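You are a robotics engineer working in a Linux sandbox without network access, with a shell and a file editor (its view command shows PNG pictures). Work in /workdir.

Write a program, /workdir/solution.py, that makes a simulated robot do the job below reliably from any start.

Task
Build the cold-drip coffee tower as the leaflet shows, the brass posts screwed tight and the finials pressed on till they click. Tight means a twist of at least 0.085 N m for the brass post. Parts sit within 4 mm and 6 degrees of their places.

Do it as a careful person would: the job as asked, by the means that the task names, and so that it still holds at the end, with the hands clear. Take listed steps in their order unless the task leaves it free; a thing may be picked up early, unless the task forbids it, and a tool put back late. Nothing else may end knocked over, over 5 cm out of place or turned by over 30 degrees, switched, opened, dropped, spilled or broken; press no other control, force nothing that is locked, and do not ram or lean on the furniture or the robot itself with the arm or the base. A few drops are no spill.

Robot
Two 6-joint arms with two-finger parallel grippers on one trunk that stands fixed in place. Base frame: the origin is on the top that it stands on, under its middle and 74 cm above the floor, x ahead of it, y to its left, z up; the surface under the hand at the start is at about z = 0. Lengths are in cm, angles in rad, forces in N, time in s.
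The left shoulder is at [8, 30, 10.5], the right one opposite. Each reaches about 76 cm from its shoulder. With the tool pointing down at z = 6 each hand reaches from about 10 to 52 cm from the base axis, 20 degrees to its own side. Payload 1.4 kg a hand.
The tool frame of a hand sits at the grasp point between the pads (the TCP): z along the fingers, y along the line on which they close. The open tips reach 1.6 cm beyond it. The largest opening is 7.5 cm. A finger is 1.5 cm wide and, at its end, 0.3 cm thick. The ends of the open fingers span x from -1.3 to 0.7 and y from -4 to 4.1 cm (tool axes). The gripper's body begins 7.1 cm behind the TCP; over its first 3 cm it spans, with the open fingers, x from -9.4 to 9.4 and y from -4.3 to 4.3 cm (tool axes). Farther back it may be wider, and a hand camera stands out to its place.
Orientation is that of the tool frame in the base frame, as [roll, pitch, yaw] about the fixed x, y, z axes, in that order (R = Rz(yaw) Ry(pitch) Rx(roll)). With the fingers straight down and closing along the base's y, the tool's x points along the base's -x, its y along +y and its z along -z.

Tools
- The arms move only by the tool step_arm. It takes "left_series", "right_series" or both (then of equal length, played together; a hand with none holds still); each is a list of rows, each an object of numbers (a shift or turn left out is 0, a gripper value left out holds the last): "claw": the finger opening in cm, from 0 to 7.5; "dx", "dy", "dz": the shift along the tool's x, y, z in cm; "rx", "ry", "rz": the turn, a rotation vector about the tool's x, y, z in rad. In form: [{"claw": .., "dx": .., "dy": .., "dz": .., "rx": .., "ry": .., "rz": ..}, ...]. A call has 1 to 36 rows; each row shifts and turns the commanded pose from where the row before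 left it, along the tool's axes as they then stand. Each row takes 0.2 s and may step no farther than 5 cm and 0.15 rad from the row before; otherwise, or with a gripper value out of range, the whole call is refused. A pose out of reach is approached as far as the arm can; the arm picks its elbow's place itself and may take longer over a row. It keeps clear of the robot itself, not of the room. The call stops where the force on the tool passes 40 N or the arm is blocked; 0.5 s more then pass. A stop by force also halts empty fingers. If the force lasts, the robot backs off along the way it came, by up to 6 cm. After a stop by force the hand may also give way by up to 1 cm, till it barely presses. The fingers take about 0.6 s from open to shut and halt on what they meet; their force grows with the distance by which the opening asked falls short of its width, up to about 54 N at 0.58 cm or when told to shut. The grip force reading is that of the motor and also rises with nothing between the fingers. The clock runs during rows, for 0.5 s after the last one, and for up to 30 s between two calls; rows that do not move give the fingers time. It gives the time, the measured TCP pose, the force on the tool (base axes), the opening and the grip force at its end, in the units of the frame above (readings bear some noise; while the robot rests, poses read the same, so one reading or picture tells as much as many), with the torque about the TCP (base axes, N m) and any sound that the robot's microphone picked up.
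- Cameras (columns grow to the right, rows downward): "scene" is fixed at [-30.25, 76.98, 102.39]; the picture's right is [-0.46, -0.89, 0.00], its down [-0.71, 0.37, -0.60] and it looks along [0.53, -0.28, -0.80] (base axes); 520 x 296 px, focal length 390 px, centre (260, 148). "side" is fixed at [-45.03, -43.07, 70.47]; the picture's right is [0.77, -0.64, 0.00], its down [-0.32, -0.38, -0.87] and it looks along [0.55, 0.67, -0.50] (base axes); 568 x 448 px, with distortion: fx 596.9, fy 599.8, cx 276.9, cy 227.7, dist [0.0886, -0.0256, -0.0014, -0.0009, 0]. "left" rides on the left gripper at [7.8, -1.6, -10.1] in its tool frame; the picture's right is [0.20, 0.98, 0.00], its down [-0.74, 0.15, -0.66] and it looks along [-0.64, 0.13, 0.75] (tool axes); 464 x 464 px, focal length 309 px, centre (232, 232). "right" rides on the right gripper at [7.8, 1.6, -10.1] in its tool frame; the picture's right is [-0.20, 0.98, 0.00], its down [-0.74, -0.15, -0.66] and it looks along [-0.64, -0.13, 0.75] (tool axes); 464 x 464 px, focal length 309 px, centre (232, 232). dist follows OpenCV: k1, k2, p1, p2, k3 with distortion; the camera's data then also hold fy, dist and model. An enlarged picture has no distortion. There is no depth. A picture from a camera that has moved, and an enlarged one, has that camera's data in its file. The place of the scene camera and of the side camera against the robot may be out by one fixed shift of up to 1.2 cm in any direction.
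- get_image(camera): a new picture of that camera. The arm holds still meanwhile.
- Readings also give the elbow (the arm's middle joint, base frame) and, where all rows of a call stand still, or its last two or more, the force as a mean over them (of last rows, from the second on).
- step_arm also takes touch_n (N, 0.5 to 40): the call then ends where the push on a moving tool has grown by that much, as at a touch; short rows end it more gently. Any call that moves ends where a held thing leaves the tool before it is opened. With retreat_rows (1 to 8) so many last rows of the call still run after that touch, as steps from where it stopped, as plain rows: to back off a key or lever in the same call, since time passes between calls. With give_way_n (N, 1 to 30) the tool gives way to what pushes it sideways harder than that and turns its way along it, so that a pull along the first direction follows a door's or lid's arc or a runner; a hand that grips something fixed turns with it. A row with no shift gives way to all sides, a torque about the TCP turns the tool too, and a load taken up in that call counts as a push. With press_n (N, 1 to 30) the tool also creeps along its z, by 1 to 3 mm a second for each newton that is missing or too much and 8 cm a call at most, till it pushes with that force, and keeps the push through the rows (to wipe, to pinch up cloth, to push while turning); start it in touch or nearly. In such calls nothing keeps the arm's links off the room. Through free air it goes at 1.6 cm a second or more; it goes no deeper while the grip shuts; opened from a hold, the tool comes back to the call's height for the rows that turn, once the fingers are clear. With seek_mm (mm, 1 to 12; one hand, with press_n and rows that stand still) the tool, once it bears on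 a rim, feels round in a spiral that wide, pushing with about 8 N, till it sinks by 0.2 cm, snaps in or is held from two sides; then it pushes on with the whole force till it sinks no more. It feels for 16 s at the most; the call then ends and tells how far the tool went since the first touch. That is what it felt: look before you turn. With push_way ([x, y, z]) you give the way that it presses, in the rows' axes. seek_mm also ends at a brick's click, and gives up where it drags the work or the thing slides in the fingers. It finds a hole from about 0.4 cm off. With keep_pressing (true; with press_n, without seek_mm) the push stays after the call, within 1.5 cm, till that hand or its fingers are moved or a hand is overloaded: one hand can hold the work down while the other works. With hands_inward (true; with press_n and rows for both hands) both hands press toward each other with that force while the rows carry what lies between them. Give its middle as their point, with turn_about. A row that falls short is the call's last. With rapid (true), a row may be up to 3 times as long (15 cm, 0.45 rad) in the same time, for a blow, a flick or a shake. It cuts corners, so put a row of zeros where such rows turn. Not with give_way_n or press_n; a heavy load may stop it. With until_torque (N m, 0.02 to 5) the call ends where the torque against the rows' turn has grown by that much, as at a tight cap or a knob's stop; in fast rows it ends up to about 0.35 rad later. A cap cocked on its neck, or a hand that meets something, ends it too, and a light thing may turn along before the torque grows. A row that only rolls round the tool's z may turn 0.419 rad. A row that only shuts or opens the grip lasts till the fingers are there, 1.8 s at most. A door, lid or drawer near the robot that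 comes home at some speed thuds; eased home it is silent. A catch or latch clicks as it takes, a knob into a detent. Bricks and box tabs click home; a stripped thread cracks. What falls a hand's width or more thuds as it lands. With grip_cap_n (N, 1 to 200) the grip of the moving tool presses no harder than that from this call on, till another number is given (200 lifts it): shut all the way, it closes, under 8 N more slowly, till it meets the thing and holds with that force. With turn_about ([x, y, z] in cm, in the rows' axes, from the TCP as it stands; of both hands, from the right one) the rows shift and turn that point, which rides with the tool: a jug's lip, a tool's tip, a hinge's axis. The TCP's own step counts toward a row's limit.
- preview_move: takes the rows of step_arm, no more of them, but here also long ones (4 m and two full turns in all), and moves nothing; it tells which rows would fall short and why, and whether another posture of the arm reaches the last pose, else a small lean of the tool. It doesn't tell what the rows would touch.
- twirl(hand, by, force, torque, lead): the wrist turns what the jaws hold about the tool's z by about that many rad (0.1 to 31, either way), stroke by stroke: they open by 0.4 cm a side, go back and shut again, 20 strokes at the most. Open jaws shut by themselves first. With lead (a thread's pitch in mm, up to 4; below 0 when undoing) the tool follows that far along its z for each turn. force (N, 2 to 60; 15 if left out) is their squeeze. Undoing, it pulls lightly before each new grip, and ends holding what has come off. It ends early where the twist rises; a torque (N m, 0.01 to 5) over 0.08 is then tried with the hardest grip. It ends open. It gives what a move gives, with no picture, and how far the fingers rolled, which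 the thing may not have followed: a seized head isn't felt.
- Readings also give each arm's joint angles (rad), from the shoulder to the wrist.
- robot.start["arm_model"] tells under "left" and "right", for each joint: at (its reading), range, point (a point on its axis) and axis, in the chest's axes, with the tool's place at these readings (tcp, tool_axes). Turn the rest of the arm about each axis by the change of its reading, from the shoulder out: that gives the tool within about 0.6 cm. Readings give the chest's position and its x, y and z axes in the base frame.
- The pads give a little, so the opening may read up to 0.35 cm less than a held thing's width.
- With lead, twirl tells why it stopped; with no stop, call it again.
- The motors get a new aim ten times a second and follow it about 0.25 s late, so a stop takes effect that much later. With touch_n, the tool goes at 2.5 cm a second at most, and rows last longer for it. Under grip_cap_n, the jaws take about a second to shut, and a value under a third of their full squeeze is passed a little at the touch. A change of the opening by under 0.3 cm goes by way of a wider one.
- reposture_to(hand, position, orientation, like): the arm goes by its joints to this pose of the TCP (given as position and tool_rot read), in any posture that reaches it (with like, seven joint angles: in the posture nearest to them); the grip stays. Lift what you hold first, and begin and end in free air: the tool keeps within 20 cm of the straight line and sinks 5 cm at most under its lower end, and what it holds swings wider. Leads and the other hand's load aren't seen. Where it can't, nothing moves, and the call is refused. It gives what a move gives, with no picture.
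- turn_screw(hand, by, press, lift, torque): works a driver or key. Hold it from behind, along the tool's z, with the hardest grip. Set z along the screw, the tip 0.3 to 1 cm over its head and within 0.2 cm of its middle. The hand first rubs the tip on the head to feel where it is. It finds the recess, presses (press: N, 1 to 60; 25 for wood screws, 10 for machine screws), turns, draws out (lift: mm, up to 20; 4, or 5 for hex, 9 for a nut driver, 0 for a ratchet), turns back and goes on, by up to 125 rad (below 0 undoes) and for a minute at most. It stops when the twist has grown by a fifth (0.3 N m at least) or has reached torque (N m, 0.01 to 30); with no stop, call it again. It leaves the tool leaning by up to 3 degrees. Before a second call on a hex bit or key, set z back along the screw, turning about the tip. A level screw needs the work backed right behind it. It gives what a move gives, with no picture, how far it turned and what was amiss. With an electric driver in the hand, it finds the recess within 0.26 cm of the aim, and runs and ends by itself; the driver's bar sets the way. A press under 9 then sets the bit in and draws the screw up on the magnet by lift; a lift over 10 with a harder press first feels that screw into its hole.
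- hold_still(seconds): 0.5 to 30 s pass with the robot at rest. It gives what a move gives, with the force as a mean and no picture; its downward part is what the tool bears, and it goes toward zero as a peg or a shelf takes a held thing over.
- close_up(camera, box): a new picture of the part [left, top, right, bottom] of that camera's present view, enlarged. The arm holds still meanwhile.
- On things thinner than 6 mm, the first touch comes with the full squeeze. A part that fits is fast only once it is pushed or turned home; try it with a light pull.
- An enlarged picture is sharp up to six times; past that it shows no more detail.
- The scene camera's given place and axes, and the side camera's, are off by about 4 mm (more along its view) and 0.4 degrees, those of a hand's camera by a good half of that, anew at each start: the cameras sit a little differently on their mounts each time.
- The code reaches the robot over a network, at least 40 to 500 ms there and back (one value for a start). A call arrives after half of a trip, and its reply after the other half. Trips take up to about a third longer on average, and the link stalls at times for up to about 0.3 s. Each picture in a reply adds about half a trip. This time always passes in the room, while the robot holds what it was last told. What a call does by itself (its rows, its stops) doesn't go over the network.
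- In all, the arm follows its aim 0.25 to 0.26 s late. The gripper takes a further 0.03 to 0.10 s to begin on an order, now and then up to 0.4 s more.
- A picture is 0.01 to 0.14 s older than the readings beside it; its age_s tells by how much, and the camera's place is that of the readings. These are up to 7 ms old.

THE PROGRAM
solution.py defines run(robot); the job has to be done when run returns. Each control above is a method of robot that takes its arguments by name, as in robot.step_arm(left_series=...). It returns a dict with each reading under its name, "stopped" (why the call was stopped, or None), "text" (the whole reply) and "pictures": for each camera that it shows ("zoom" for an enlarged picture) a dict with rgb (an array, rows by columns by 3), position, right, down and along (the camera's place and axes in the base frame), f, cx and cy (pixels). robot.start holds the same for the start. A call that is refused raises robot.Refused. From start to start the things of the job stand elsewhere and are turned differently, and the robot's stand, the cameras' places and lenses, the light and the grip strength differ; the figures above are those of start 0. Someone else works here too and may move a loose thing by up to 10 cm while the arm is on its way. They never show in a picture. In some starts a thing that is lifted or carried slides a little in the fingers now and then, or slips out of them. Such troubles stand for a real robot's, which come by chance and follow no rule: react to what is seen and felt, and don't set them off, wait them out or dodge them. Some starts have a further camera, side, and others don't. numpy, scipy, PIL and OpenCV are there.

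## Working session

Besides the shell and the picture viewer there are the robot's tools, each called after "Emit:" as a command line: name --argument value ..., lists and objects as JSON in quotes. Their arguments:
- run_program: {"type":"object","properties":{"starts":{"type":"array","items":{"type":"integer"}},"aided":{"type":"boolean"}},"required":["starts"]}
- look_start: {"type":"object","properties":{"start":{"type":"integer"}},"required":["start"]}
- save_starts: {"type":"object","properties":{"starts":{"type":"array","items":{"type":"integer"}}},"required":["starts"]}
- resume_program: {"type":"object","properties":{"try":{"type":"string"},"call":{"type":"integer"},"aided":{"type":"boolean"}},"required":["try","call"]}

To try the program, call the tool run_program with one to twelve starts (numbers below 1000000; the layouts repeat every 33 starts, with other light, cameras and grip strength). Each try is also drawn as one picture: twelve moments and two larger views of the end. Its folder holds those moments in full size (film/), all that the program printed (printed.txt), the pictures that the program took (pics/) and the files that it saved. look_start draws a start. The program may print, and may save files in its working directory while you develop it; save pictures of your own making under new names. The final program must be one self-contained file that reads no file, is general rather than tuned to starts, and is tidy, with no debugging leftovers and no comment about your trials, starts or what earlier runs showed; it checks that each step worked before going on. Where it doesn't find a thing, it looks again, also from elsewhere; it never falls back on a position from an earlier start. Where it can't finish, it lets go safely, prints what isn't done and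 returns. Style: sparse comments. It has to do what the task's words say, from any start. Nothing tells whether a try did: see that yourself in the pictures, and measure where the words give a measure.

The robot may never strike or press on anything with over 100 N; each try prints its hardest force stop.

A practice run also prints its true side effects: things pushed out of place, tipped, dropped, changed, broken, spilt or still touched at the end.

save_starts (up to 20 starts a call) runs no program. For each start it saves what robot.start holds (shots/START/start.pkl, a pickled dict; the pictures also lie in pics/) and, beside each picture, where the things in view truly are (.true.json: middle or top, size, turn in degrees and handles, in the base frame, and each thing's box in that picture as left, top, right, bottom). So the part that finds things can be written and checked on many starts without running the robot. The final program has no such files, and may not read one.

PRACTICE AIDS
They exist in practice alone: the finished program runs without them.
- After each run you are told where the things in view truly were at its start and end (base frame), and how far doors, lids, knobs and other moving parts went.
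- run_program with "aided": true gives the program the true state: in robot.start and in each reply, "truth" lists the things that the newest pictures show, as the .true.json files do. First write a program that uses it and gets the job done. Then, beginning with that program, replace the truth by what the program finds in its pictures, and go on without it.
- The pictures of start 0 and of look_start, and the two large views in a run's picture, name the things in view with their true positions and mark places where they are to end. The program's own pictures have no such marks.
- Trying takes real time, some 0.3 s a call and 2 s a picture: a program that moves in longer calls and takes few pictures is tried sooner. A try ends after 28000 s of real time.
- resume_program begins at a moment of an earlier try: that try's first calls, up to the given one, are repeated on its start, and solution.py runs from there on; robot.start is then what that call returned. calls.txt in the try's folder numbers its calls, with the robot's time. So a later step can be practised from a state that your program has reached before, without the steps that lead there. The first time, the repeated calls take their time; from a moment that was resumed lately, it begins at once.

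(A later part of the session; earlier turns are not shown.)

View /tmp/a.png

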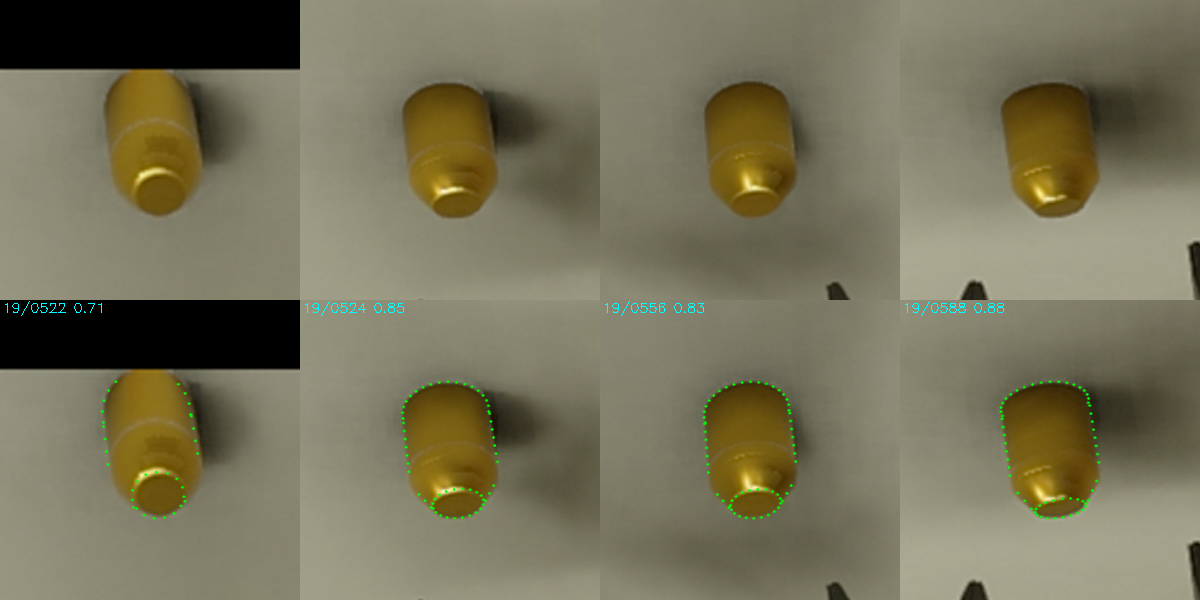

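```bash
cd /workdir; wc -l src/*.py; cat src/a_geom.py
```

```text
   322 src/a_geom.py
   252 src/b_est.py
   129 src/c_arm.py
   119 src/d_see.py
   182 src/e_plan.py
   448 src/f_bench.py
   129 src/g_grip.py
   485 src/h_job.py
  2066 total
"""Builds the cold-drip coffee tower.

Every part is a known solid of revolution. One Kalman filter holds the poses of the parts, the cameras and the
errors of both arms, and is corrected by matching the parts' outlines to edges in the pictures. Each part is
looked at, gripped, lined up by sight over its seat, set down by feel and checked. Lengths are in cm.
"""
import contextlib
import copy
import functools
import itertools

import cv2
import numpy as np
from numpy.linalg import norm
from scipy.linalg import block_diag
from scipy.optimize import linear_sum_assignment
from scipy.spatial import ConvexHull, KDTree
from scipy.spatial.transform import Rotation

DEG = np.pi / 180
UP = np.array([0.0, 0.0, 1.0])


# ---------------------------------------------------------------- rigid motions

def rot(vector):
    return cv2.Rodrigues(np.array(vector, float))[0]


def rotvec(R):
    return Rotation.from_matrix(R).as_rotvec()


def rx(a):
    c, s = np.cos(a), np.sin(a)
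    return np.array([[1, 0, 0], [0, c, -s], [0, s, c]])


def ry(a):
    c, s = np.cos(a), np.sin(a)
    return np.array([[c, 0, s], [0, 1, 0], [-s, 0, c]])


def rz(a):
    c, s = np.cos(a), np.sin(a)
    return np.array([[c, -s, 0], [s, c, 0], [0, 0, 1]])


def frame(R=np.eye(3), p=(0, 0, 0)):
    M = np.eye(4)
    M[:3, :3], M[:3, 3] = R, p
    return M


def at(p, yaw=0.0):
    return frame(rz(yaw), p)


def inverse(M):
    return frame(M[:3, :3].T, -M[:3, :3].T @ M[:3, 3])


def apply(M, X):
    return np.asarray(X, float) @ M[:3, :3].T + M[:3, 3]


def raised(M, height):
    return frame(M[:3, :3], M[:3, 3] + UP * height)


def about(point, vector):
    R = rot(vector)
    return frame(R, point - R @ point)


def between(A, B, u):
    return frame(A[:3, :3] @ rot(u * rotvec(A[:3, :3].T @ B[:3, :3])), A[:3, 3] + u * (B[:3, 3] - A[:3, 3]))


def skew(p):
    return np.array([[0, -p[2], p[1]], [p[2], 0, -p[0]], [-p[1], p[0], 0]])


def adjoint(M):
    """Carries a small motion (shift, turn) from the frame M to the frame that M is given in."""
    A = np.zeros((6, 6))
    A[:3, :3] = A[3:, 3:] = M[:3, :3]
    A[:3, 3:] = skew(M[:3, 3]) @ M[:3, :3]
    return A


def wrap(angle, period=2 * np.pi):
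    return (angle + period / 2) % period - period / 2


def yaw_of(M):
    return np.arctan2(M[1, 0], M[0, 0])


def tilt_of(M):
    return np.arccos(np.clip(M[2, 2], -1, 1))


def unit(v):
    return v / (norm(v, axis=-1, keepdims=True) + 1e-12)


def circle(radius, count):
    a = np.arange(count) * 2 * np.pi / count
    return radius * np.c_[np.cos(a), np.sin(a)]


# ---------------------------------------------------------------- the arms

SIDES = {'left': 1, 'right': -1}
WRIST_TO_TOOL = np.array([[0, 0, 1.0], [0, 1, 0], [-1, 0, 0]])
TCP_OFFSET = np.array([4.4, 0, 16.63])
UPPER_ARM, FOREARM, WRIST = 26.4, np.array([24.5, 0, 6.0]), 7.4
LIMITS = np.array([[-2.58, 2.58], [-1.535, 2.059], [-1.535, 1.483], [-1.535, 1.535], [-1.535, 1.535], [-2.059, 2.059]])
OPEN, PINCH = 7.5, (-0.1, 0, 0.8)


def foot_of(side):
    return np.array([6, 30.0 * SIDES[side], 10.5])


def links(side, q):
    """The frames of the six joints and of the tool."""
    turns = (rz(q[0]), ry(q[1]), ry(q[2]), ry(q[3]), rz(q[4]), rx(q[5]), WRIST_TO_TOOL)
    shifts = (foot_of(side), (2, 0, 0), (0, 0, UPPER_ARM), FOREARM, (WRIST, 0, 0), (0, 0, 0), WRIST_TO_TOOL @ TCP_OFFSET)
    return list(itertools.accumulate(map(frame, turns, shifts), np.matmul))


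def joint_twists(frames):
    axes = np.array([M[:3, k] for M, k in zip(frames, (2, 1, 1, 1, 2, 0))])
    return np.c_[np.cross([M[:3, 3] for M in frames[:6]], axes), axes].T


def joints_for(side, M):
    """The joint angles that put the tool at M, or None."""
    w = M[:3, 3] - M[:3, :3] @ TCP_OFFSET - foot_of(side)
    swing = np.arctan2(w[1], w[0])
    N = rz(-swing) @ M[:3, :3] @ WRIST_TO_TOOL.T
    pitch = np.arctan2(-N[2, 0], N[0, 0])
    u, v = np.hypot(w[0], w[1]) - 2 - WRIST * np.cos(pitch), w[2] + WRIST * np.sin(pitch)
    d = np.hypot(u, v)
    c = (UPPER_ARM ** 2 + d * d - FOREARM @ FOREARM) / (2 * UPPER_ARM * d)
    if abs(c) > 1:
        return None
    shoulder = np.arctan2(u, v) - np.arccos(c)
    fore = np.arctan2(UPPER_ARM * np.cos(shoulder) - v, u - UPPER_ARM * np.sin(shoulder)) + np.arctan2(FOREARM[2], FOREARM[0])
    return np.array([swing, shoulder, fore - shoulder, pitch - fore, np.arcsin(np.clip(N[1, 0], -1, 1)),
                     np.arctan2(-N[1, 2], N[1, 1])])


def slack(q):
    return -1.0 if q is None else min((q - LIMITS[:, 0]).min(), (LIMITS[:, 1] - q).min())


def hand_pose(p, heading, lean):
    """The tool at p with its closing line level and its fingers leaning towards heading."""
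    return frame(rz(heading) @ ry(np.pi / 2 - lean) @ WRIST_TO_TOOL, p)


def heading_of(M):
    return np.arctan2(-M[0, 1], M[1, 1])


def bearing(side, p):
    return np.arctan2(*(np.asarray(p)[:2] - foot_of(side)[:2])[::-1])


class Block:
    """A convex piece of the robot or the room."""

    def __init__(self, corners):
        self.corners = np.array(corners, float)
        hull = ConvexHull(self.corners)
        self.corners, self.planes = self.corners[hull.vertices], np.unique(np.round(hull.equations, 5), axis=0)
        self.centre = (self.corners.min(0) + self.corners.max(0)) / 2
        self.radius = norm(self.corners - self.centre, axis=1).max()
        edges = np.vstack([np.linspace(*hull.points[face[[k, k - 1]]], 20) for face in hull.simplices for k in range(3)])
        self.samples = edges[np.unique(np.round(edges / 2.5), axis=0, return_index=True)[1]]

    def distance(self, X):
        return (X @ self.planes[:, :3].T + self.planes[:, 3]).max(1)

    def hides(self, X, eye, margin):
        a = X @ self.planes[:, :3].T + self.planes[:, 3] - margin
        b = self.planes[:, :3] @ eye + self.planes[:, 3] - margin
        if b.max() < 1:
            return np.zeros(len(X), bool)
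        with np.errstate(all='ignore'):
            t = a / (a - b)
        enter, leave = np.where(a > 0, t, 0).max(1), np.where(b > 0, t, 1).min(1)
        return (enter < leave) & ~((a > 0) & (b > 0)).any(1)


def box(x, y, z):
    return list(itertools.product(x, y, z))


def rod(a, b, radius):
    a, b = np.array(a, float), np.array(b, float)
    across = np.linalg.svd((b - a)[None])[2][1:]
    return [p + r for p in (a, b) for r in circle(radius * 1.05, 8) @ across]


def finger(sign):
    tip, waist, root = box((-0.6, 0.7), (0, 0.3), [1.6]), box((-3.2, 0.7), (0, 0.8), [-1.1]), box((-8.6, 0.7), (0.1, 2.7), [-6.3])
    return [Block(np.array(piece) * [1, sign, 1]) for piece in (tip + waist, waist + root)]


FINGERS = {1: finger(1), -1: finger(-1)}
PALM = [Block(box((-9.4, 1.0), (-4.8, 4.8), (-9.0, -6.3))), Block(rod((-4.4, 0, -9), (-4.4, 0, -20), 3.4))]
HAND_CAMERA = {side: [Block(box((7.3, 10.2), (-1.6 * s - 1.4, -1.6 * s + 1.4), (-12.7, -9.7))),
                      Block(rod((0, 0, -9), (8.7, -1.6 * s, -11.6), 0.9))] for side, s in SIDES.items()}
LINK_BLOCKS = [Block(rod((0, 0, -10.4), (1, 0, 3.6), 4.8)), Block(box((-3.6, 3.6), (-4.2, 4.2), (0, 30))),
               Block(box((-3.5, 8), (-4.2, 4.2), (-3.6, 8.5)) + box([27.5], (-3.6, 3.6), (2.8, 9.4))),
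               Block(box((-2, 11), (-4.2, 4.2), (-3.4, 3.6)) + box((3.5, 11), (-3.2, 3.2), [10]))]


def arm_blocks(side, frames, width):
    """The pieces of an arm, each with its frame."""
    tool = frames[6]
    pieces = [(block, tool @ at((0, sign * width / 2, 0))) for sign in (1, -1) for block in FINGERS[sign]]
    return pieces + [(block, tool) for block in PALM + HAND_CAMERA[side]] + list(zip(LINK_BLOCKS, frames))


MAST = [Block(rod((0, 0, 0), (0, 0, 9), 5.4)), Block(rod((1, 0, 8), (-16, 0, 55), 2.6)), Block(box((-19, -6), (-6, 6), (54, 68)))]


# ---------------------------------------------------------------- the parts

def solid(z0, z1, r0, r1=None, bore=0.0, edges='bts', xy=(0, 0)):
    """A frustum. Its edges that show: b bottom, t top, s sides, i top of the bore, j bottom of the bore."""
    return (*xy, z0, z1, r0, r0 if r1 is None else r1, bore, edges)


def post(shoulder, top):
    return [solid(0, shoulder, 0.85), solid(shoulder, top - 0.43, 0.4, edges='s'), solid(top - 0.43, top, 0.4, 0.23, edges='ts')]


def cap(radius, bore):
    return [solid(0, 0.7, radius - 0.47, radius - 0.33, bore=bore, edges='bs'), solid(0.7, 1.7, radius, bore=bore, edges='btsi')]


def footed_glass(radius, foot, height):
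    return [solid(0, 0.3, 1.72, 1.9, edges='b'), solid(0.3, foot, 1.9, edges='s'),
            solid(foot, height, radius, bore=radius - 0.25, edges='btsi')]


BOLTS = circle(5.5, 3)
RACK = [(kind, (x, y, 0.8)) for kind, y in (('brass', -2.8), ('black', 2.8)) for x in (-8.75, -3.25, 2.25)] + [('valve', (8.75, 0, 1.1))]
SHAPES = {
    'base': [solid(0, 1.25, 8.6, edges='b'), solid(1.25, 2.4, 8.6, bore=2.92, edges='btsi')]
    + [solid(2.4, 3.55, 0.29, edges='s', xy=xy) for xy in BOLTS],
    'deck': [solid(0, 1.0, 7.0, bore=2.0, edges='btsij')] + [solid(1.0, 1.0, 0.47, edges='t', xy=xy) for xy in BOLTS],
    'brass': post(9.2, 11.8),
    'black': post(8.8, 11.0),
    'valve': [solid(0, 1.7, 0.3, edges='s'), solid(1.7, 2.15, 0.9, edges='bt'), solid(2.15, 7.5, 0.26, edges='s'),
              solid(7.5, 9.0, 0.49, edges='bs'), solid(9.0, 9.4, 0.49, 0.3, edges='ts')],
    'finial': [solid(0, 1.55, 0.9, edges='bs'), solid(1.55, 2.2, 0.9, 0.51, edges='ts')],
    'beaker': [solid(0, 7.4, 2.8, bore=2.55, edges='btsi')],
    'narrow': footed_glass(2.4, 1.55, 6.6),
    'wide': footed_glass(2.9, 1.75, 7.2),
    'collar': cap(2.8, 1.2),
    'spreader': cap(2.4, 0.28),
    'lid': cap(2.9, 0.71),
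    'filter': [solid(0, 0.3, 2.0, edges='bt'), solid(0.3, 2.6, 0.32, edges='s'), solid(2.6, 3.7, 0.54)],
    'rack': [solid(0, 0.8, 3.4, xy=(x, y)) for x in (-8.75, -3.25, 2.25, 8.75) for y in (-2.8, 2.8)] + [solid(0.8, 2.8, 1.2, xy=(8.75, 0))],
}
GLASSES = ('beaker', 'narrow', 'wide')
HEIGHT = {kind: max(s[3] for s in shape) for kind, shape in SHAPES.items()}
RADIUS = {kind: max(s[4] for s in shape) for kind, shape in SHAPES.items()}


def outline(kind, eye, focal, gap):
    """Points on the edges that a part shows to the eye (in its own frame), and the edges' directions there."""
    points, ways = [], []
    for x, y, z0, z1, r0, r1, bore, edges in SHAPES[kind]:
        d = eye - [x, y, (z0 + z1) / 2]
        per_cm, level = focal / norm(d) / gap, np.hypot(d[0], d[1])
        for edge in edges:
            if edge == 's':
                cosine = ((r0 + r1) / 2 + (r1 - r0) / (z1 - z0) * d[2]) / level
                if abs(cosine) > 0.95:
                    continue
                count = int(np.clip((z1 - z0) * per_cm * level / norm(d), 1, 40))
                u = (np.arange(count)[:, None] + 0.5) / count * 0.9 + 0.05
                for a in np.arctan2(d[1], d[0]) + np.array([-1, 1]) * np.arccos(cosine):
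                    low = np.array([x + r0 * np.cos(a), y + r0 * np.sin(a), z0])
                    way = np.array([x + r1 * np.cos(a), y + r1 * np.sin(a), z1]) - low
                    points.append(low + u * way)
                    ways.append(np.tile(unit(way), (count, 1)))
            else:
                r, z = {'b': (r0, z0), 't': (r1, z1), 'i': (bore, z1), 'j': (bore, z0)}[edge]
                ring = circle(1, int(np.clip(6.3 * r * per_cm, 6, 140)))
                points.append(np.c_[[x, y] + r * ring, np.full(len(ring), z)])
                ways.append(np.c_[-ring[:, 1], ring[:, 0], np.zeros(len(ring))])
    return np.vstack(points), np.vstack(ways)


def hidden_by(kind, X, eye, margin=0.03):
    """Which points the part hides from the eye (all in its own frame)."""
    hidden, D = np.zeros(len(X), bool), eye - X
    for x, y, z0, z1, r0, r1, bore, _ in SHAPES[kind]:
        if z1 == z0:
            continue
        P, r = X[:, :2] - [x, y], min(r0, r1) - margin
        with np.errstate(all='ignore'):
            ta, tb = (z0 + margin - X[:, 2]) / D[:, 2], (z1 - margin - X[:, 2]) / D[:, 2]
            a, b = (D[:, :2] ** 2).sum(1), (P * D[:, :2]).sum(1)
            root = np.sqrt(b * b - a * ((P * P).sum(1) - r * r))
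            enter = np.maximum(np.maximum(np.minimum(ta, tb), (-b - root) / a), 0)
            leave = np.minimum(np.minimum(np.maximum(ta, tb), (-b + root) / a), 1)
            through = enter < leave
            if bore:
                ends = [norm(P + D[:, :2] * t[:, None], axis=1) for t in (enter, leave)]
                through &= np.maximum(*ends) > bore + margin
        hidden |= through
    return hidden
```

```bash
cd /workdir; cat src/b_est.py src/c_arm.py
```

```text
# ---------------------------------------------------------------- the estimate

class Filter:
    """The mean and covariance of everything that is not known exactly."""

    def __init__(self):
        self.x, self.P = np.zeros(0), np.zeros((0, 0))

    def grow(self, sigma):
        block = slice(len(self.x), len(self.x) + len(sigma))
        self.x, self.P = np.r_[self.x, np.zeros(len(sigma))], block_diag(self.P, np.diag(np.square(sigma)))
        return block

    def measure(self, G, residual, sigma):
        gain = self.P @ G.T @ np.linalg.inv(G @ self.P @ G.T + np.diag(np.square(sigma)))
        self.x, self.P = self.x + gain @ residual, self.P - gain @ G @ self.P

    def fade(self, block, keep, sigma):
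        """Keeps that share of what is known of a block and adds fresh uncertainty."""
        self.x[block] *= keep
        self.P[block] *= np.reshape(keep, (-1, 1))
        self.P[:, block] *= keep
        self.P[block, block] += np.diag(np.square(sigma))


def spread(xy, z, tilt, yaw):
    return np.array([xy, xy, z, tilt * DEG, tilt * DEG, yaw * DEG])


class Node:
    """A rigid thing, with an uncertain pose in its parent's frame."""

    def __init__(self, est, kind, local, sigma, parent=None):
        self.est, self.kind, self.local, self.parent = est, kind, local, parent
        self.block = est.grow(sigma)

    def relative(self):
        x = self.est.x[self.block]
        return self.local @ frame(rot(x[3:]), x[:3])

    def pose(self):
        return self.parent.pose() @ self.relative() if self.parent else self.relative()

    def position(self):
        return self.pose()[:3, 3]

    def jacobian(self):
        J = self.parent.jacobian() if self.parent else np.zeros((6, len(self.est.x)))
        J[:, self.block] += adjoint(self.pose())
        return J

    def loosen(self, sigma, about=None):
        """Lets it have moved, about its own frame or one given in its parent's."""
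        A = np.eye(6) if about is None else adjoint(inverse(self.relative()) @ about)
        self.est.P[self.block, self.block] += A @ np.diag(np.square(sigma)) @ A.T

    def reset(self, parent, local, sigma):
        self.parent, self.local = parent, local
        self.est.fade(self.block, 0.0, sigma)

    def attach(self, parent):
        """Changes the parent and keeps the pose, with all that is known of it."""
        M, J = self.pose(), self.jacobian()
        F = np.eye(len(self.est.x))
        F[self.block] = adjoint(inverse(M)) @ (J - parent.jacobian() if parent else J)
        self.est.P = F @ self.est.P @ F.T
        self.est.x[self.block] = 0
        self.parent, self.local = parent, inverse(parent.pose()) @ M if parent else M

    def motion_against(self, other, M):
        """How the state moves this node against the other, as a small motion of the frame M."""
        return adjoint(inverse(M)) @ (self.jacobian() - other.jacobian() if other else self.jacobian())


# ---------------------------------------------------------------- pictures

class Picture:
    def __init__(self, camera, data):
        self.camera, self.rgb = camera, np.asarray(data['rgb'], np.float32)
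        self.focal = np.array([data['f'], data.get('fy', data['f'])])
        self.centre, self.size = np.array([data['cx'], data['cy']]), np.array(self.rgb.shape[1::-1])
        self.smooth = cv2.GaussianBlur(self.rgb, (0, 0), 0.7)
        self.known = data.get('known', np.ones(self.rgb.shape[:2], bool))
        self.levels = {}

    def project(self, X, C=None):
        """Pixels and depths of points."""
        c = apply(inverse(self.camera.pose() if C is None else C), X)
        return c[..., :2] / np.maximum(c[..., 2:], 0.1) * self.focal + self.centre, c[..., 2]

    def on_plane(self, uv, z):
        C = self.camera.pose()
        rays = np.c_[(uv - self.centre) / self.focal, np.ones(len(uv))] @ C[:3, :3].T
        return C[:3, 3] + rays * ((z - C[2, 3]) / np.minimum(rays[:, 2], -1e-3))[:, None]

    def inside(self, uv, border=3):
        x, y = np.clip(uv, 0, self.size - 1).astype(int).T
        return ((uv > border) & (uv < self.size - border)).all(-1) & self.known[y, x]

    def steps(self, uv, normal, reach):
        """The offsets and strengths of the clearest edges across each point of an outline."""
        s = np.arange(-reach - 1, reach + 1.01, 0.5)
        along, profile = normal[:, ::-1] * [1, -1], 0
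        for k in (-1.2, 0, 1.2):
            at_ = ((uv + k * along - 0.5)[:, None] + s[:, None] * normal[:, None]).astype(np.float32)
            profile = profile + cv2.remap(self.smooth, at_, None, cv2.INTER_LINEAR, borderMode=cv2.BORDER_REPLICATE) / 3
        g = norm(profile[:, 2:] - profile[:, :-2], axis=2)
        a, b, c = g[:, :-2], g[:, 1:-1], g[:, 2:]
        strength = np.where((b >= a) & (b > c), b * b / (b * b + (2 + 0.025 * profile[:, 2:-2].mean(2)) ** 2), 0)
        offset = s[2:-2] + 0.25 * (a - c) / np.minimum(a - 2 * b + c, -1e-6)
        rank = strength * (1 + 0.05 * np.log1p(b))
        best = np.argsort(-rank, axis=1)[:, :4]
        return np.take_along_axis(offset, best, 1), np.take_along_axis(strength, best, 1)

    def edge_maps(self, scale):
        """Edge strength by direction (eight of them), in a copy of the picture shrunk by scale."""
        if scale not in self.levels:
            small = cv2.resize(self.rgb, None, fx=1 / scale, fy=1 / scale, interpolation=cv2.INTER_AREA)
            small = cv2.GaussianBlur(small, (0, 0), 0.9)
            gx, gy = cv2.Sobel(small, -1, 1, 0) / 8, cv2.Sobel(small, -1, 0, 1) / 8
            xx, xy, yy = (gx * gx).sum(2), (gx * gy).sum(2), (gy * gy).sum(2)
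            floor = xx + yy + (2 + 0.025 * small.mean(2)) ** 2
            self.levels[scale] = np.array([np.maximum((xx - yy) * np.float32(np.cos(a)) + 2 * xy * np.float32(np.sin(a)), 0) / floor
                                           for a in np.arange(8) * np.pi / 4])
        return self.levels[scale]


def direction_bin(normal):
    return np.round(np.arctan2(normal[..., 1], normal[..., 0]) * 8 / np.pi).astype(int) % 8


class Outline:
    """The edges of one part that one picture should show."""

    def __init__(self, picture, part, others, blocks, gap=3.5):
        self.picture, self.part = picture, part
        C, self.M = picture.camera.pose(), part.pose()
        eye = C[:3, 3]
        own_eye = apply(inverse(self.M), eye)
        local, way = outline(part.kind, own_eye, picture.focal[0], gap)
        X = apply(self.M, local)
        uv, depth = picture.project(X, C)
        shown = ~hidden_by(part.kind, local, own_eye)
        self.whole = shown.sum()
        keep = np.flatnonzero(shown & picture.inside(uv) & (depth > 2))
        for other, M in others:
            if other is not part and len(keep) and self.may_hide(other, M, eye):
                A = inverse(M)
                keep = keep[~hidden_by(other.kind, apply(A, X[keep]), apply(A, eye))]
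        for block, M in blocks:
            if len(keep):
                A = inverse(M)
                keep = keep[~block.hides(apply(A, X[keep]), apply(A, eye), 0.12)]
        X, self.uv, depth = X[keep], uv[keep], depth[keep]
        along = unit(picture.project(X + 0.01 * way[keep] @ self.M[:3, :3].T, C)[0] - self.uv)
        self.normal = along[:, ::-1] * [-1, 1]
        across = self.normal * picture.focal
        pull = np.c_[across, -((self.uv - picture.centre) * self.normal).sum(1)] / depth[:, None] @ C[:3, :3].T
        self.middle = X.mean(0) if len(X) else self.M[:3, 3]
        self.rows = np.c_[pull, np.cross(X - self.middle, pull)]
        self.G = part.motion_against(picture.camera, at(self.middle))
        self.ray = self.middle - eye
        self.quality = 0.0

    def may_hide(self, other, M, eye):
        mine, theirs = apply(self.M, UP * HEIGHT[self.part.kind] / 2) - eye, apply(M, UP * HEIGHT[other.kind] / 2) - eye
        sizes = [np.hypot(RADIUS[kind], HEIGHT[kind] / 2) for kind in (self.part.kind, other.kind)]
        return norm(unit(mine) - unit(theirs)) < 1.3 * (sizes[0] / norm(mine) + sizes[1] / norm(theirs))

    def model_error(self):
        pixel = norm(self.ray) / self.picture.focal[0]
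        size = np.hypot(RADIUS[self.part.kind], HEIGHT[self.part.kind] / 2)
        sideways = np.hypot(0.01, 0.15 * pixel)
        shift = sideways ** 2 * np.eye(3) + np.outer(self.ray, self.ray) * (sideways / size) ** 2
        return block_diag(shift, np.eye(3) * (sideways / size) ** 2)

    def pixel_jacobian(self):
        C = self.picture.camera.pose()
        c = self.ray @ C[:3, :3]
        return np.c_[np.eye(2), -c[:2] / c[2]] * self.picture.focal[:, None] / c[2] @ C[:3, :3].T @ self.G[:3]

    def best_shift(self, covariance):
        """Where the whole outline fits best, within three sigma of where it is expected."""
        reach = min(3 * np.sqrt(np.linalg.eigvalsh(covariance)[1]) + 2, 200)
        size = self.uv.std(0).min()
        scale = 2 ** int(np.clip(np.log2(max(min(reach / 8, size / 4), 1)), 0, 3))
        n = int(reach / scale) + 1
        maps = np.pad(self.picture.edge_maps(scale), ((0, 0), (n + 1, n + 1), (n + 1, n + 1)))
        score = sum(maps[k, y + 1:y + 2 * n + 2, x + 1:x + 2 * n + 2]
                    for (x, y), k in zip((self.uv / scale).astype(int), direction_bin(self.normal))) / len(self.uv)
        shifts = np.stack(np.meshgrid(*[np.arange(-n, n + 1.0) * scale] * 2), -1)
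        distance = (shifts @ np.linalg.inv(covariance + np.eye(2) * scale ** 2) * shifts).sum(-1)
        best = np.unravel_index(np.argmax(score - 0.01 * distance), score.shape)
        return shifts[best], score[best], scale


def fit_outlines(est, make, prior, reaches):
    """Moves the state till the outlines lie on edges. Returns them, with the covariance that follows."""
    x0, P0 = prior
    for reach in reaches:
        lines = make()
        if not lines:
            return [], P0
        G = np.vstack([line.G for line in lines])
        S = G @ P0 @ G.T + block_diag(*[line.model_error() for line in lines])
        mean, d = G @ (x0 - est.x), np.zeros(len(G))
        steps = [line.picture.steps(line.uv, line.normal, reach) for line in lines]
        for width in np.geomspace(reach / 2, 0.8, 7):
            H, b = [], []
            for line, (offset, strength), move in zip(lines, steps, d.reshape(-1, 6)):
                miss = offset - (line.rows @ move)[:, None]
                weight = strength * np.exp(-0.5 * (miss / width) ** 2)
                line.quality = weight.max(1).mean()
                weight = weight / (weight.sum(1, keepdims=True) + 0.25) / (0.9 * width) ** 2
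                H.append(line.rows.T * weight.sum(1) @ line.rows)
                b.append(line.rows.T @ (weight * miss).sum(1))
            H = block_diag(*H)
            K = np.linalg.inv(np.eye(len(G)) + H @ S)
            pull = K @ (np.concatenate(b) + H @ (d - mean))
            d = mean + S @ pull
        est.x = x0 + P0 @ G.T @ pull
    P = P0 - P0 @ G.T @ K @ H @ G @ P0
    return lines, (P + P.T) / 2


def track(est, pairs, parts, blocks, least=0.42, search=True):
    """Corrects the estimate by (picture, part) pairs. Returns the outlines; those under least were not used."""
    def outlines(chosen):
        others = [(part, part.pose()) for part in parts]
        lines = [Outline(picture, part, others, blocks) for picture, part in chosen]
        return [line for line in lines if len(line.uv) >= 8]

    prior = est.x.copy(), est.P.copy()
    for line in sorted(outlines(pairs if search else []), key=lambda line: -len(line.uv)):
        for line in outlines([(line.picture, line.part)]):
            G = line.pixel_jacobian()
            covariance = G @ est.P @ G.T
            if np.trace(covariance) > 1.5 ** 2:
                shift, score, scale = line.best_shift(covariance)
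                if score > least:
                    est.measure(G, shift, [scale, scale])
    lines, P = fit_outlines(est, lambda: outlines(pairs), prior, (7 if search else 4, 3))
    good = [line for line in lines if line.quality >= least]
    if len(good) < len(lines):
        again, P = fit_outlines(est, lambda: outlines([(line.picture, line.part) for line in good]), prior, (3,))
        lines = again + [line for line in lines if line not in good]
        if not again:
            est.x = prior[0]
    est.P = P
    return lines


# ---------------------------------------------------------------- the robot

FRICTION = np.array([1.5, 2.2, 2.7, 8.8, 8.0, 8.7]) * 1e-3
STIFFNESS = np.array([300, 300, 450, 15, 17, 9]) * 100.0
BACKLASH = np.array([2.5e-3, 0, 0, 0, 0, 0])
SLOP = spread(0.045, 0.045, 0.13, 0.13)
# joint offsets, shift and tilt of the foot, and the bend of four joints under the hand's weight
ARM_MEAN = np.r_[np.zeros(10), -0.014, 2.4e-4, 0, 3e-4, 3e-4]
ARM_SIGMA = np.r_[0.012, 0.012, 0.02, 0.055, 0.035, 0.035, 2, 2, 2, 0.003, 0.005, 1e-4, 1e-4, 3e-4, 4e-4]


def levers(frames):
    return np.r_[-UP, np.cross(apply(frames[6], (-4.4, 0, -9)), -UP)] @ joint_twists(frames)


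def pushing(q, frames, point, force):
    """The angles to ask for so that the soft joints, standing at q, push that point straight down with that force."""
    return q - force * np.r_[UP, np.cross(point, UP)] @ joint_twists(frames) / STIFFNESS


class Arm:
    """An arm: its readings, its command and the errors that lie between the readings and its true pose."""

    def __init__(self, est, side, reply):
        self.est, self.side, self.foot = est, side, foot_of(side)
        self.block, self.slop = est.grow(ARM_SIGMA), est.grow(SLOP)
        self.q, self.play, self.load = joints_for(side, hand_pose((40, 29.7 * SIDES[side], 13), 0, 0)), 0.0, None
        home = links(side, self.q)[6]
        est.measure((adjoint(at(-home[:3, 3])) @ self.jacobian())[:3], home[:3, 3] - self.position(), [0.2] * 3)
        self.read(reply)
        self.lose_command()

    def read(self, reply):
        side, s = self.side, SIDES[self.side]
        self.reading = frame(Rotation.from_euler('xyz', reply[side + '_tool_rot']).as_matrix(), reply[side + '_position'])
        a = reply[side + '_joint angles']
        q = np.array([-s * a[0], a[1], a[3] - np.pi / 2, a[4], s * (a[5] - np.pi / 2), -s * a[6]])
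        other = joints_for(side, self.reading)
        if other is not None and norm(other - q) < 0.02:
            q = (q + other) / 2
        moved = norm(q - self.q)
        if moved > 1e-3:
            keep = 0.65 * np.exp(-moved / 0.5)
            self.est.fade(self.slop, keep, SLOP * np.sqrt(1 - keep ** 2))
        self.play = np.clip(self.play + (q - self.q)[0] / BACKLASH[0], -1, 1)
        self.q, self.width, self.force = q, reply[side + '_width'], np.array(reply[side + '_contact_force'])

    def errors(self, frames):
        """The true frame of the foot, and how far the joints stand from their readings."""
        x = self.est.x[self.block] + ARM_MEAN
        return at(x[6:9]) @ about(self.foot, (x[9], x[10], 0)), x[:6] + np.r_[0, x[11:], 0] * levers(frames)

    def frames(self):
        stand, offsets = self.errors(links(self.side, self.q))
        return [stand @ M for M in links(self.side, self.q + offsets - BACKLASH * self.play)]

    def slop_frame(self):
        x = self.est.x[self.slop]
        return frame(rot(x[3:]), x[:3])

    def pose(self):
        return self.frames()[6] @ self.slop_frame()

    def position(self):
        return self.pose()[:3, 3]

    def jacobian(self):
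        frames, J = self.frames(), np.zeros((6, len(self.est.x)))
        twists = joint_twists(frames)
        J[:, self.block] = np.c_[twists, adjoint(at(self.foot))[:, :5], (twists * levers(frames))[:, 1:5]]
        J[:, self.slop] = adjoint(frames[6])
        return J

    def aim(self, M):
        """The readings at which the tool truly lies at M, or None."""
        stand, offsets = self.errors(links(self.side, self.q))
        q = joints_for(self.side, inverse(stand) @ M @ inverse(self.slop_frame()))
        return None if q is None else q - self.errors(links(self.side, q))[1]

    def rows(self, path):
        """The rows that lead through these joint angles, with each joint led by its friction and backlash."""
        rows, way, play, last = [], np.zeros(6), self.play, self.q - BACKLASH * self.play
        for q in path:
            way = np.clip(way + (q - last) / 2e-3, -1, 1)
            play = np.clip(play + 2 * (q - last)[0] / BACKLASH[0], -1, 1)
            M, last = links(self.side, q + FRICTION * way + BACKLASH * play)[6], q
            D = inverse(self.command) @ M
            pieces = int(max(norm(D[:3, 3]) / 4.9, norm(rotvec(D[:3, :3])) / 0.147)) + 1
            for A, B in itertools.pairwise(between(self.command, M, u) for u in np.linspace(0, 1, pieces + 1)):
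                D = inverse(A) @ B
                rows.append(dict(zip(('dx', 'dy', 'dz', 'rx', 'ry', 'rz'), map(float, np.r_[D[:3, 3], rotvec(D[:3, :3])]))))
            self.command = frame(rot(rotvec(M[:3, :3])), M[:3, 3])
        self.expected = links(self.side, last + BACKLASH * play)[6]
        return rows

    def lose_command(self):
        """After a stop the command lies near the reading."""
        self.command, self.free_moves = self.reading, 0

    def learn_command(self):
        """A free move that ends off its aim tells where the command really lies."""
        self.free_moves += 1
        self.command = between(self.command, self.reading @ inverse(self.expected) @ self.command, max(0.8 / self.free_moves, 0.2))

    def blocks(self):
        return arm_blocks(self.side, self.frames(), self.width)


def camera_pose(data):
    u, _, v = np.linalg.svd(np.array([data['right'], data['down'], data['along']]).T)
    return frame(u @ v, data['position'])


def stitched(tiles):
    """One picture from enlarged parts of the same view."""
    scale = [tiles[0]['f'] / tile['f'] for tile in tiles]
    corners = np.array([k * np.array([-t['cx'], -t['cy'], t['rgb'].shape[1] - t['cx'], t['rgb'].shape[0] - t['cy']])
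                        for k, t in zip(scale, tiles)])
    low = corners[:, :2].min(0)
    size = tuple(int(n) for n in corners[:, 2:].max(0) - low)
    rgb, known = np.zeros((size[1], size[0], 3), np.uint8), np.zeros(size[::-1], bool)
    for k, tile, corner in zip(scale, tiles, corners):
        A = np.c_[np.eye(2) * k, corner[:2] - low + (k - 1) / 2]
        covered = cv2.warpAffine(np.ones(tile['rgb'].shape[:2], np.uint8), A, size, flags=cv2.INTER_NEAREST) > 0
        rgb[covered] = cv2.warpAffine(np.ascontiguousarray(tile['rgb']), A, size, borderMode=cv2.BORDER_REPLICATE)[covered]
        known |= covered
    return dict(tiles[0], rgb=rgb, cx=-low[0], cy=-low[1], known=known)
```

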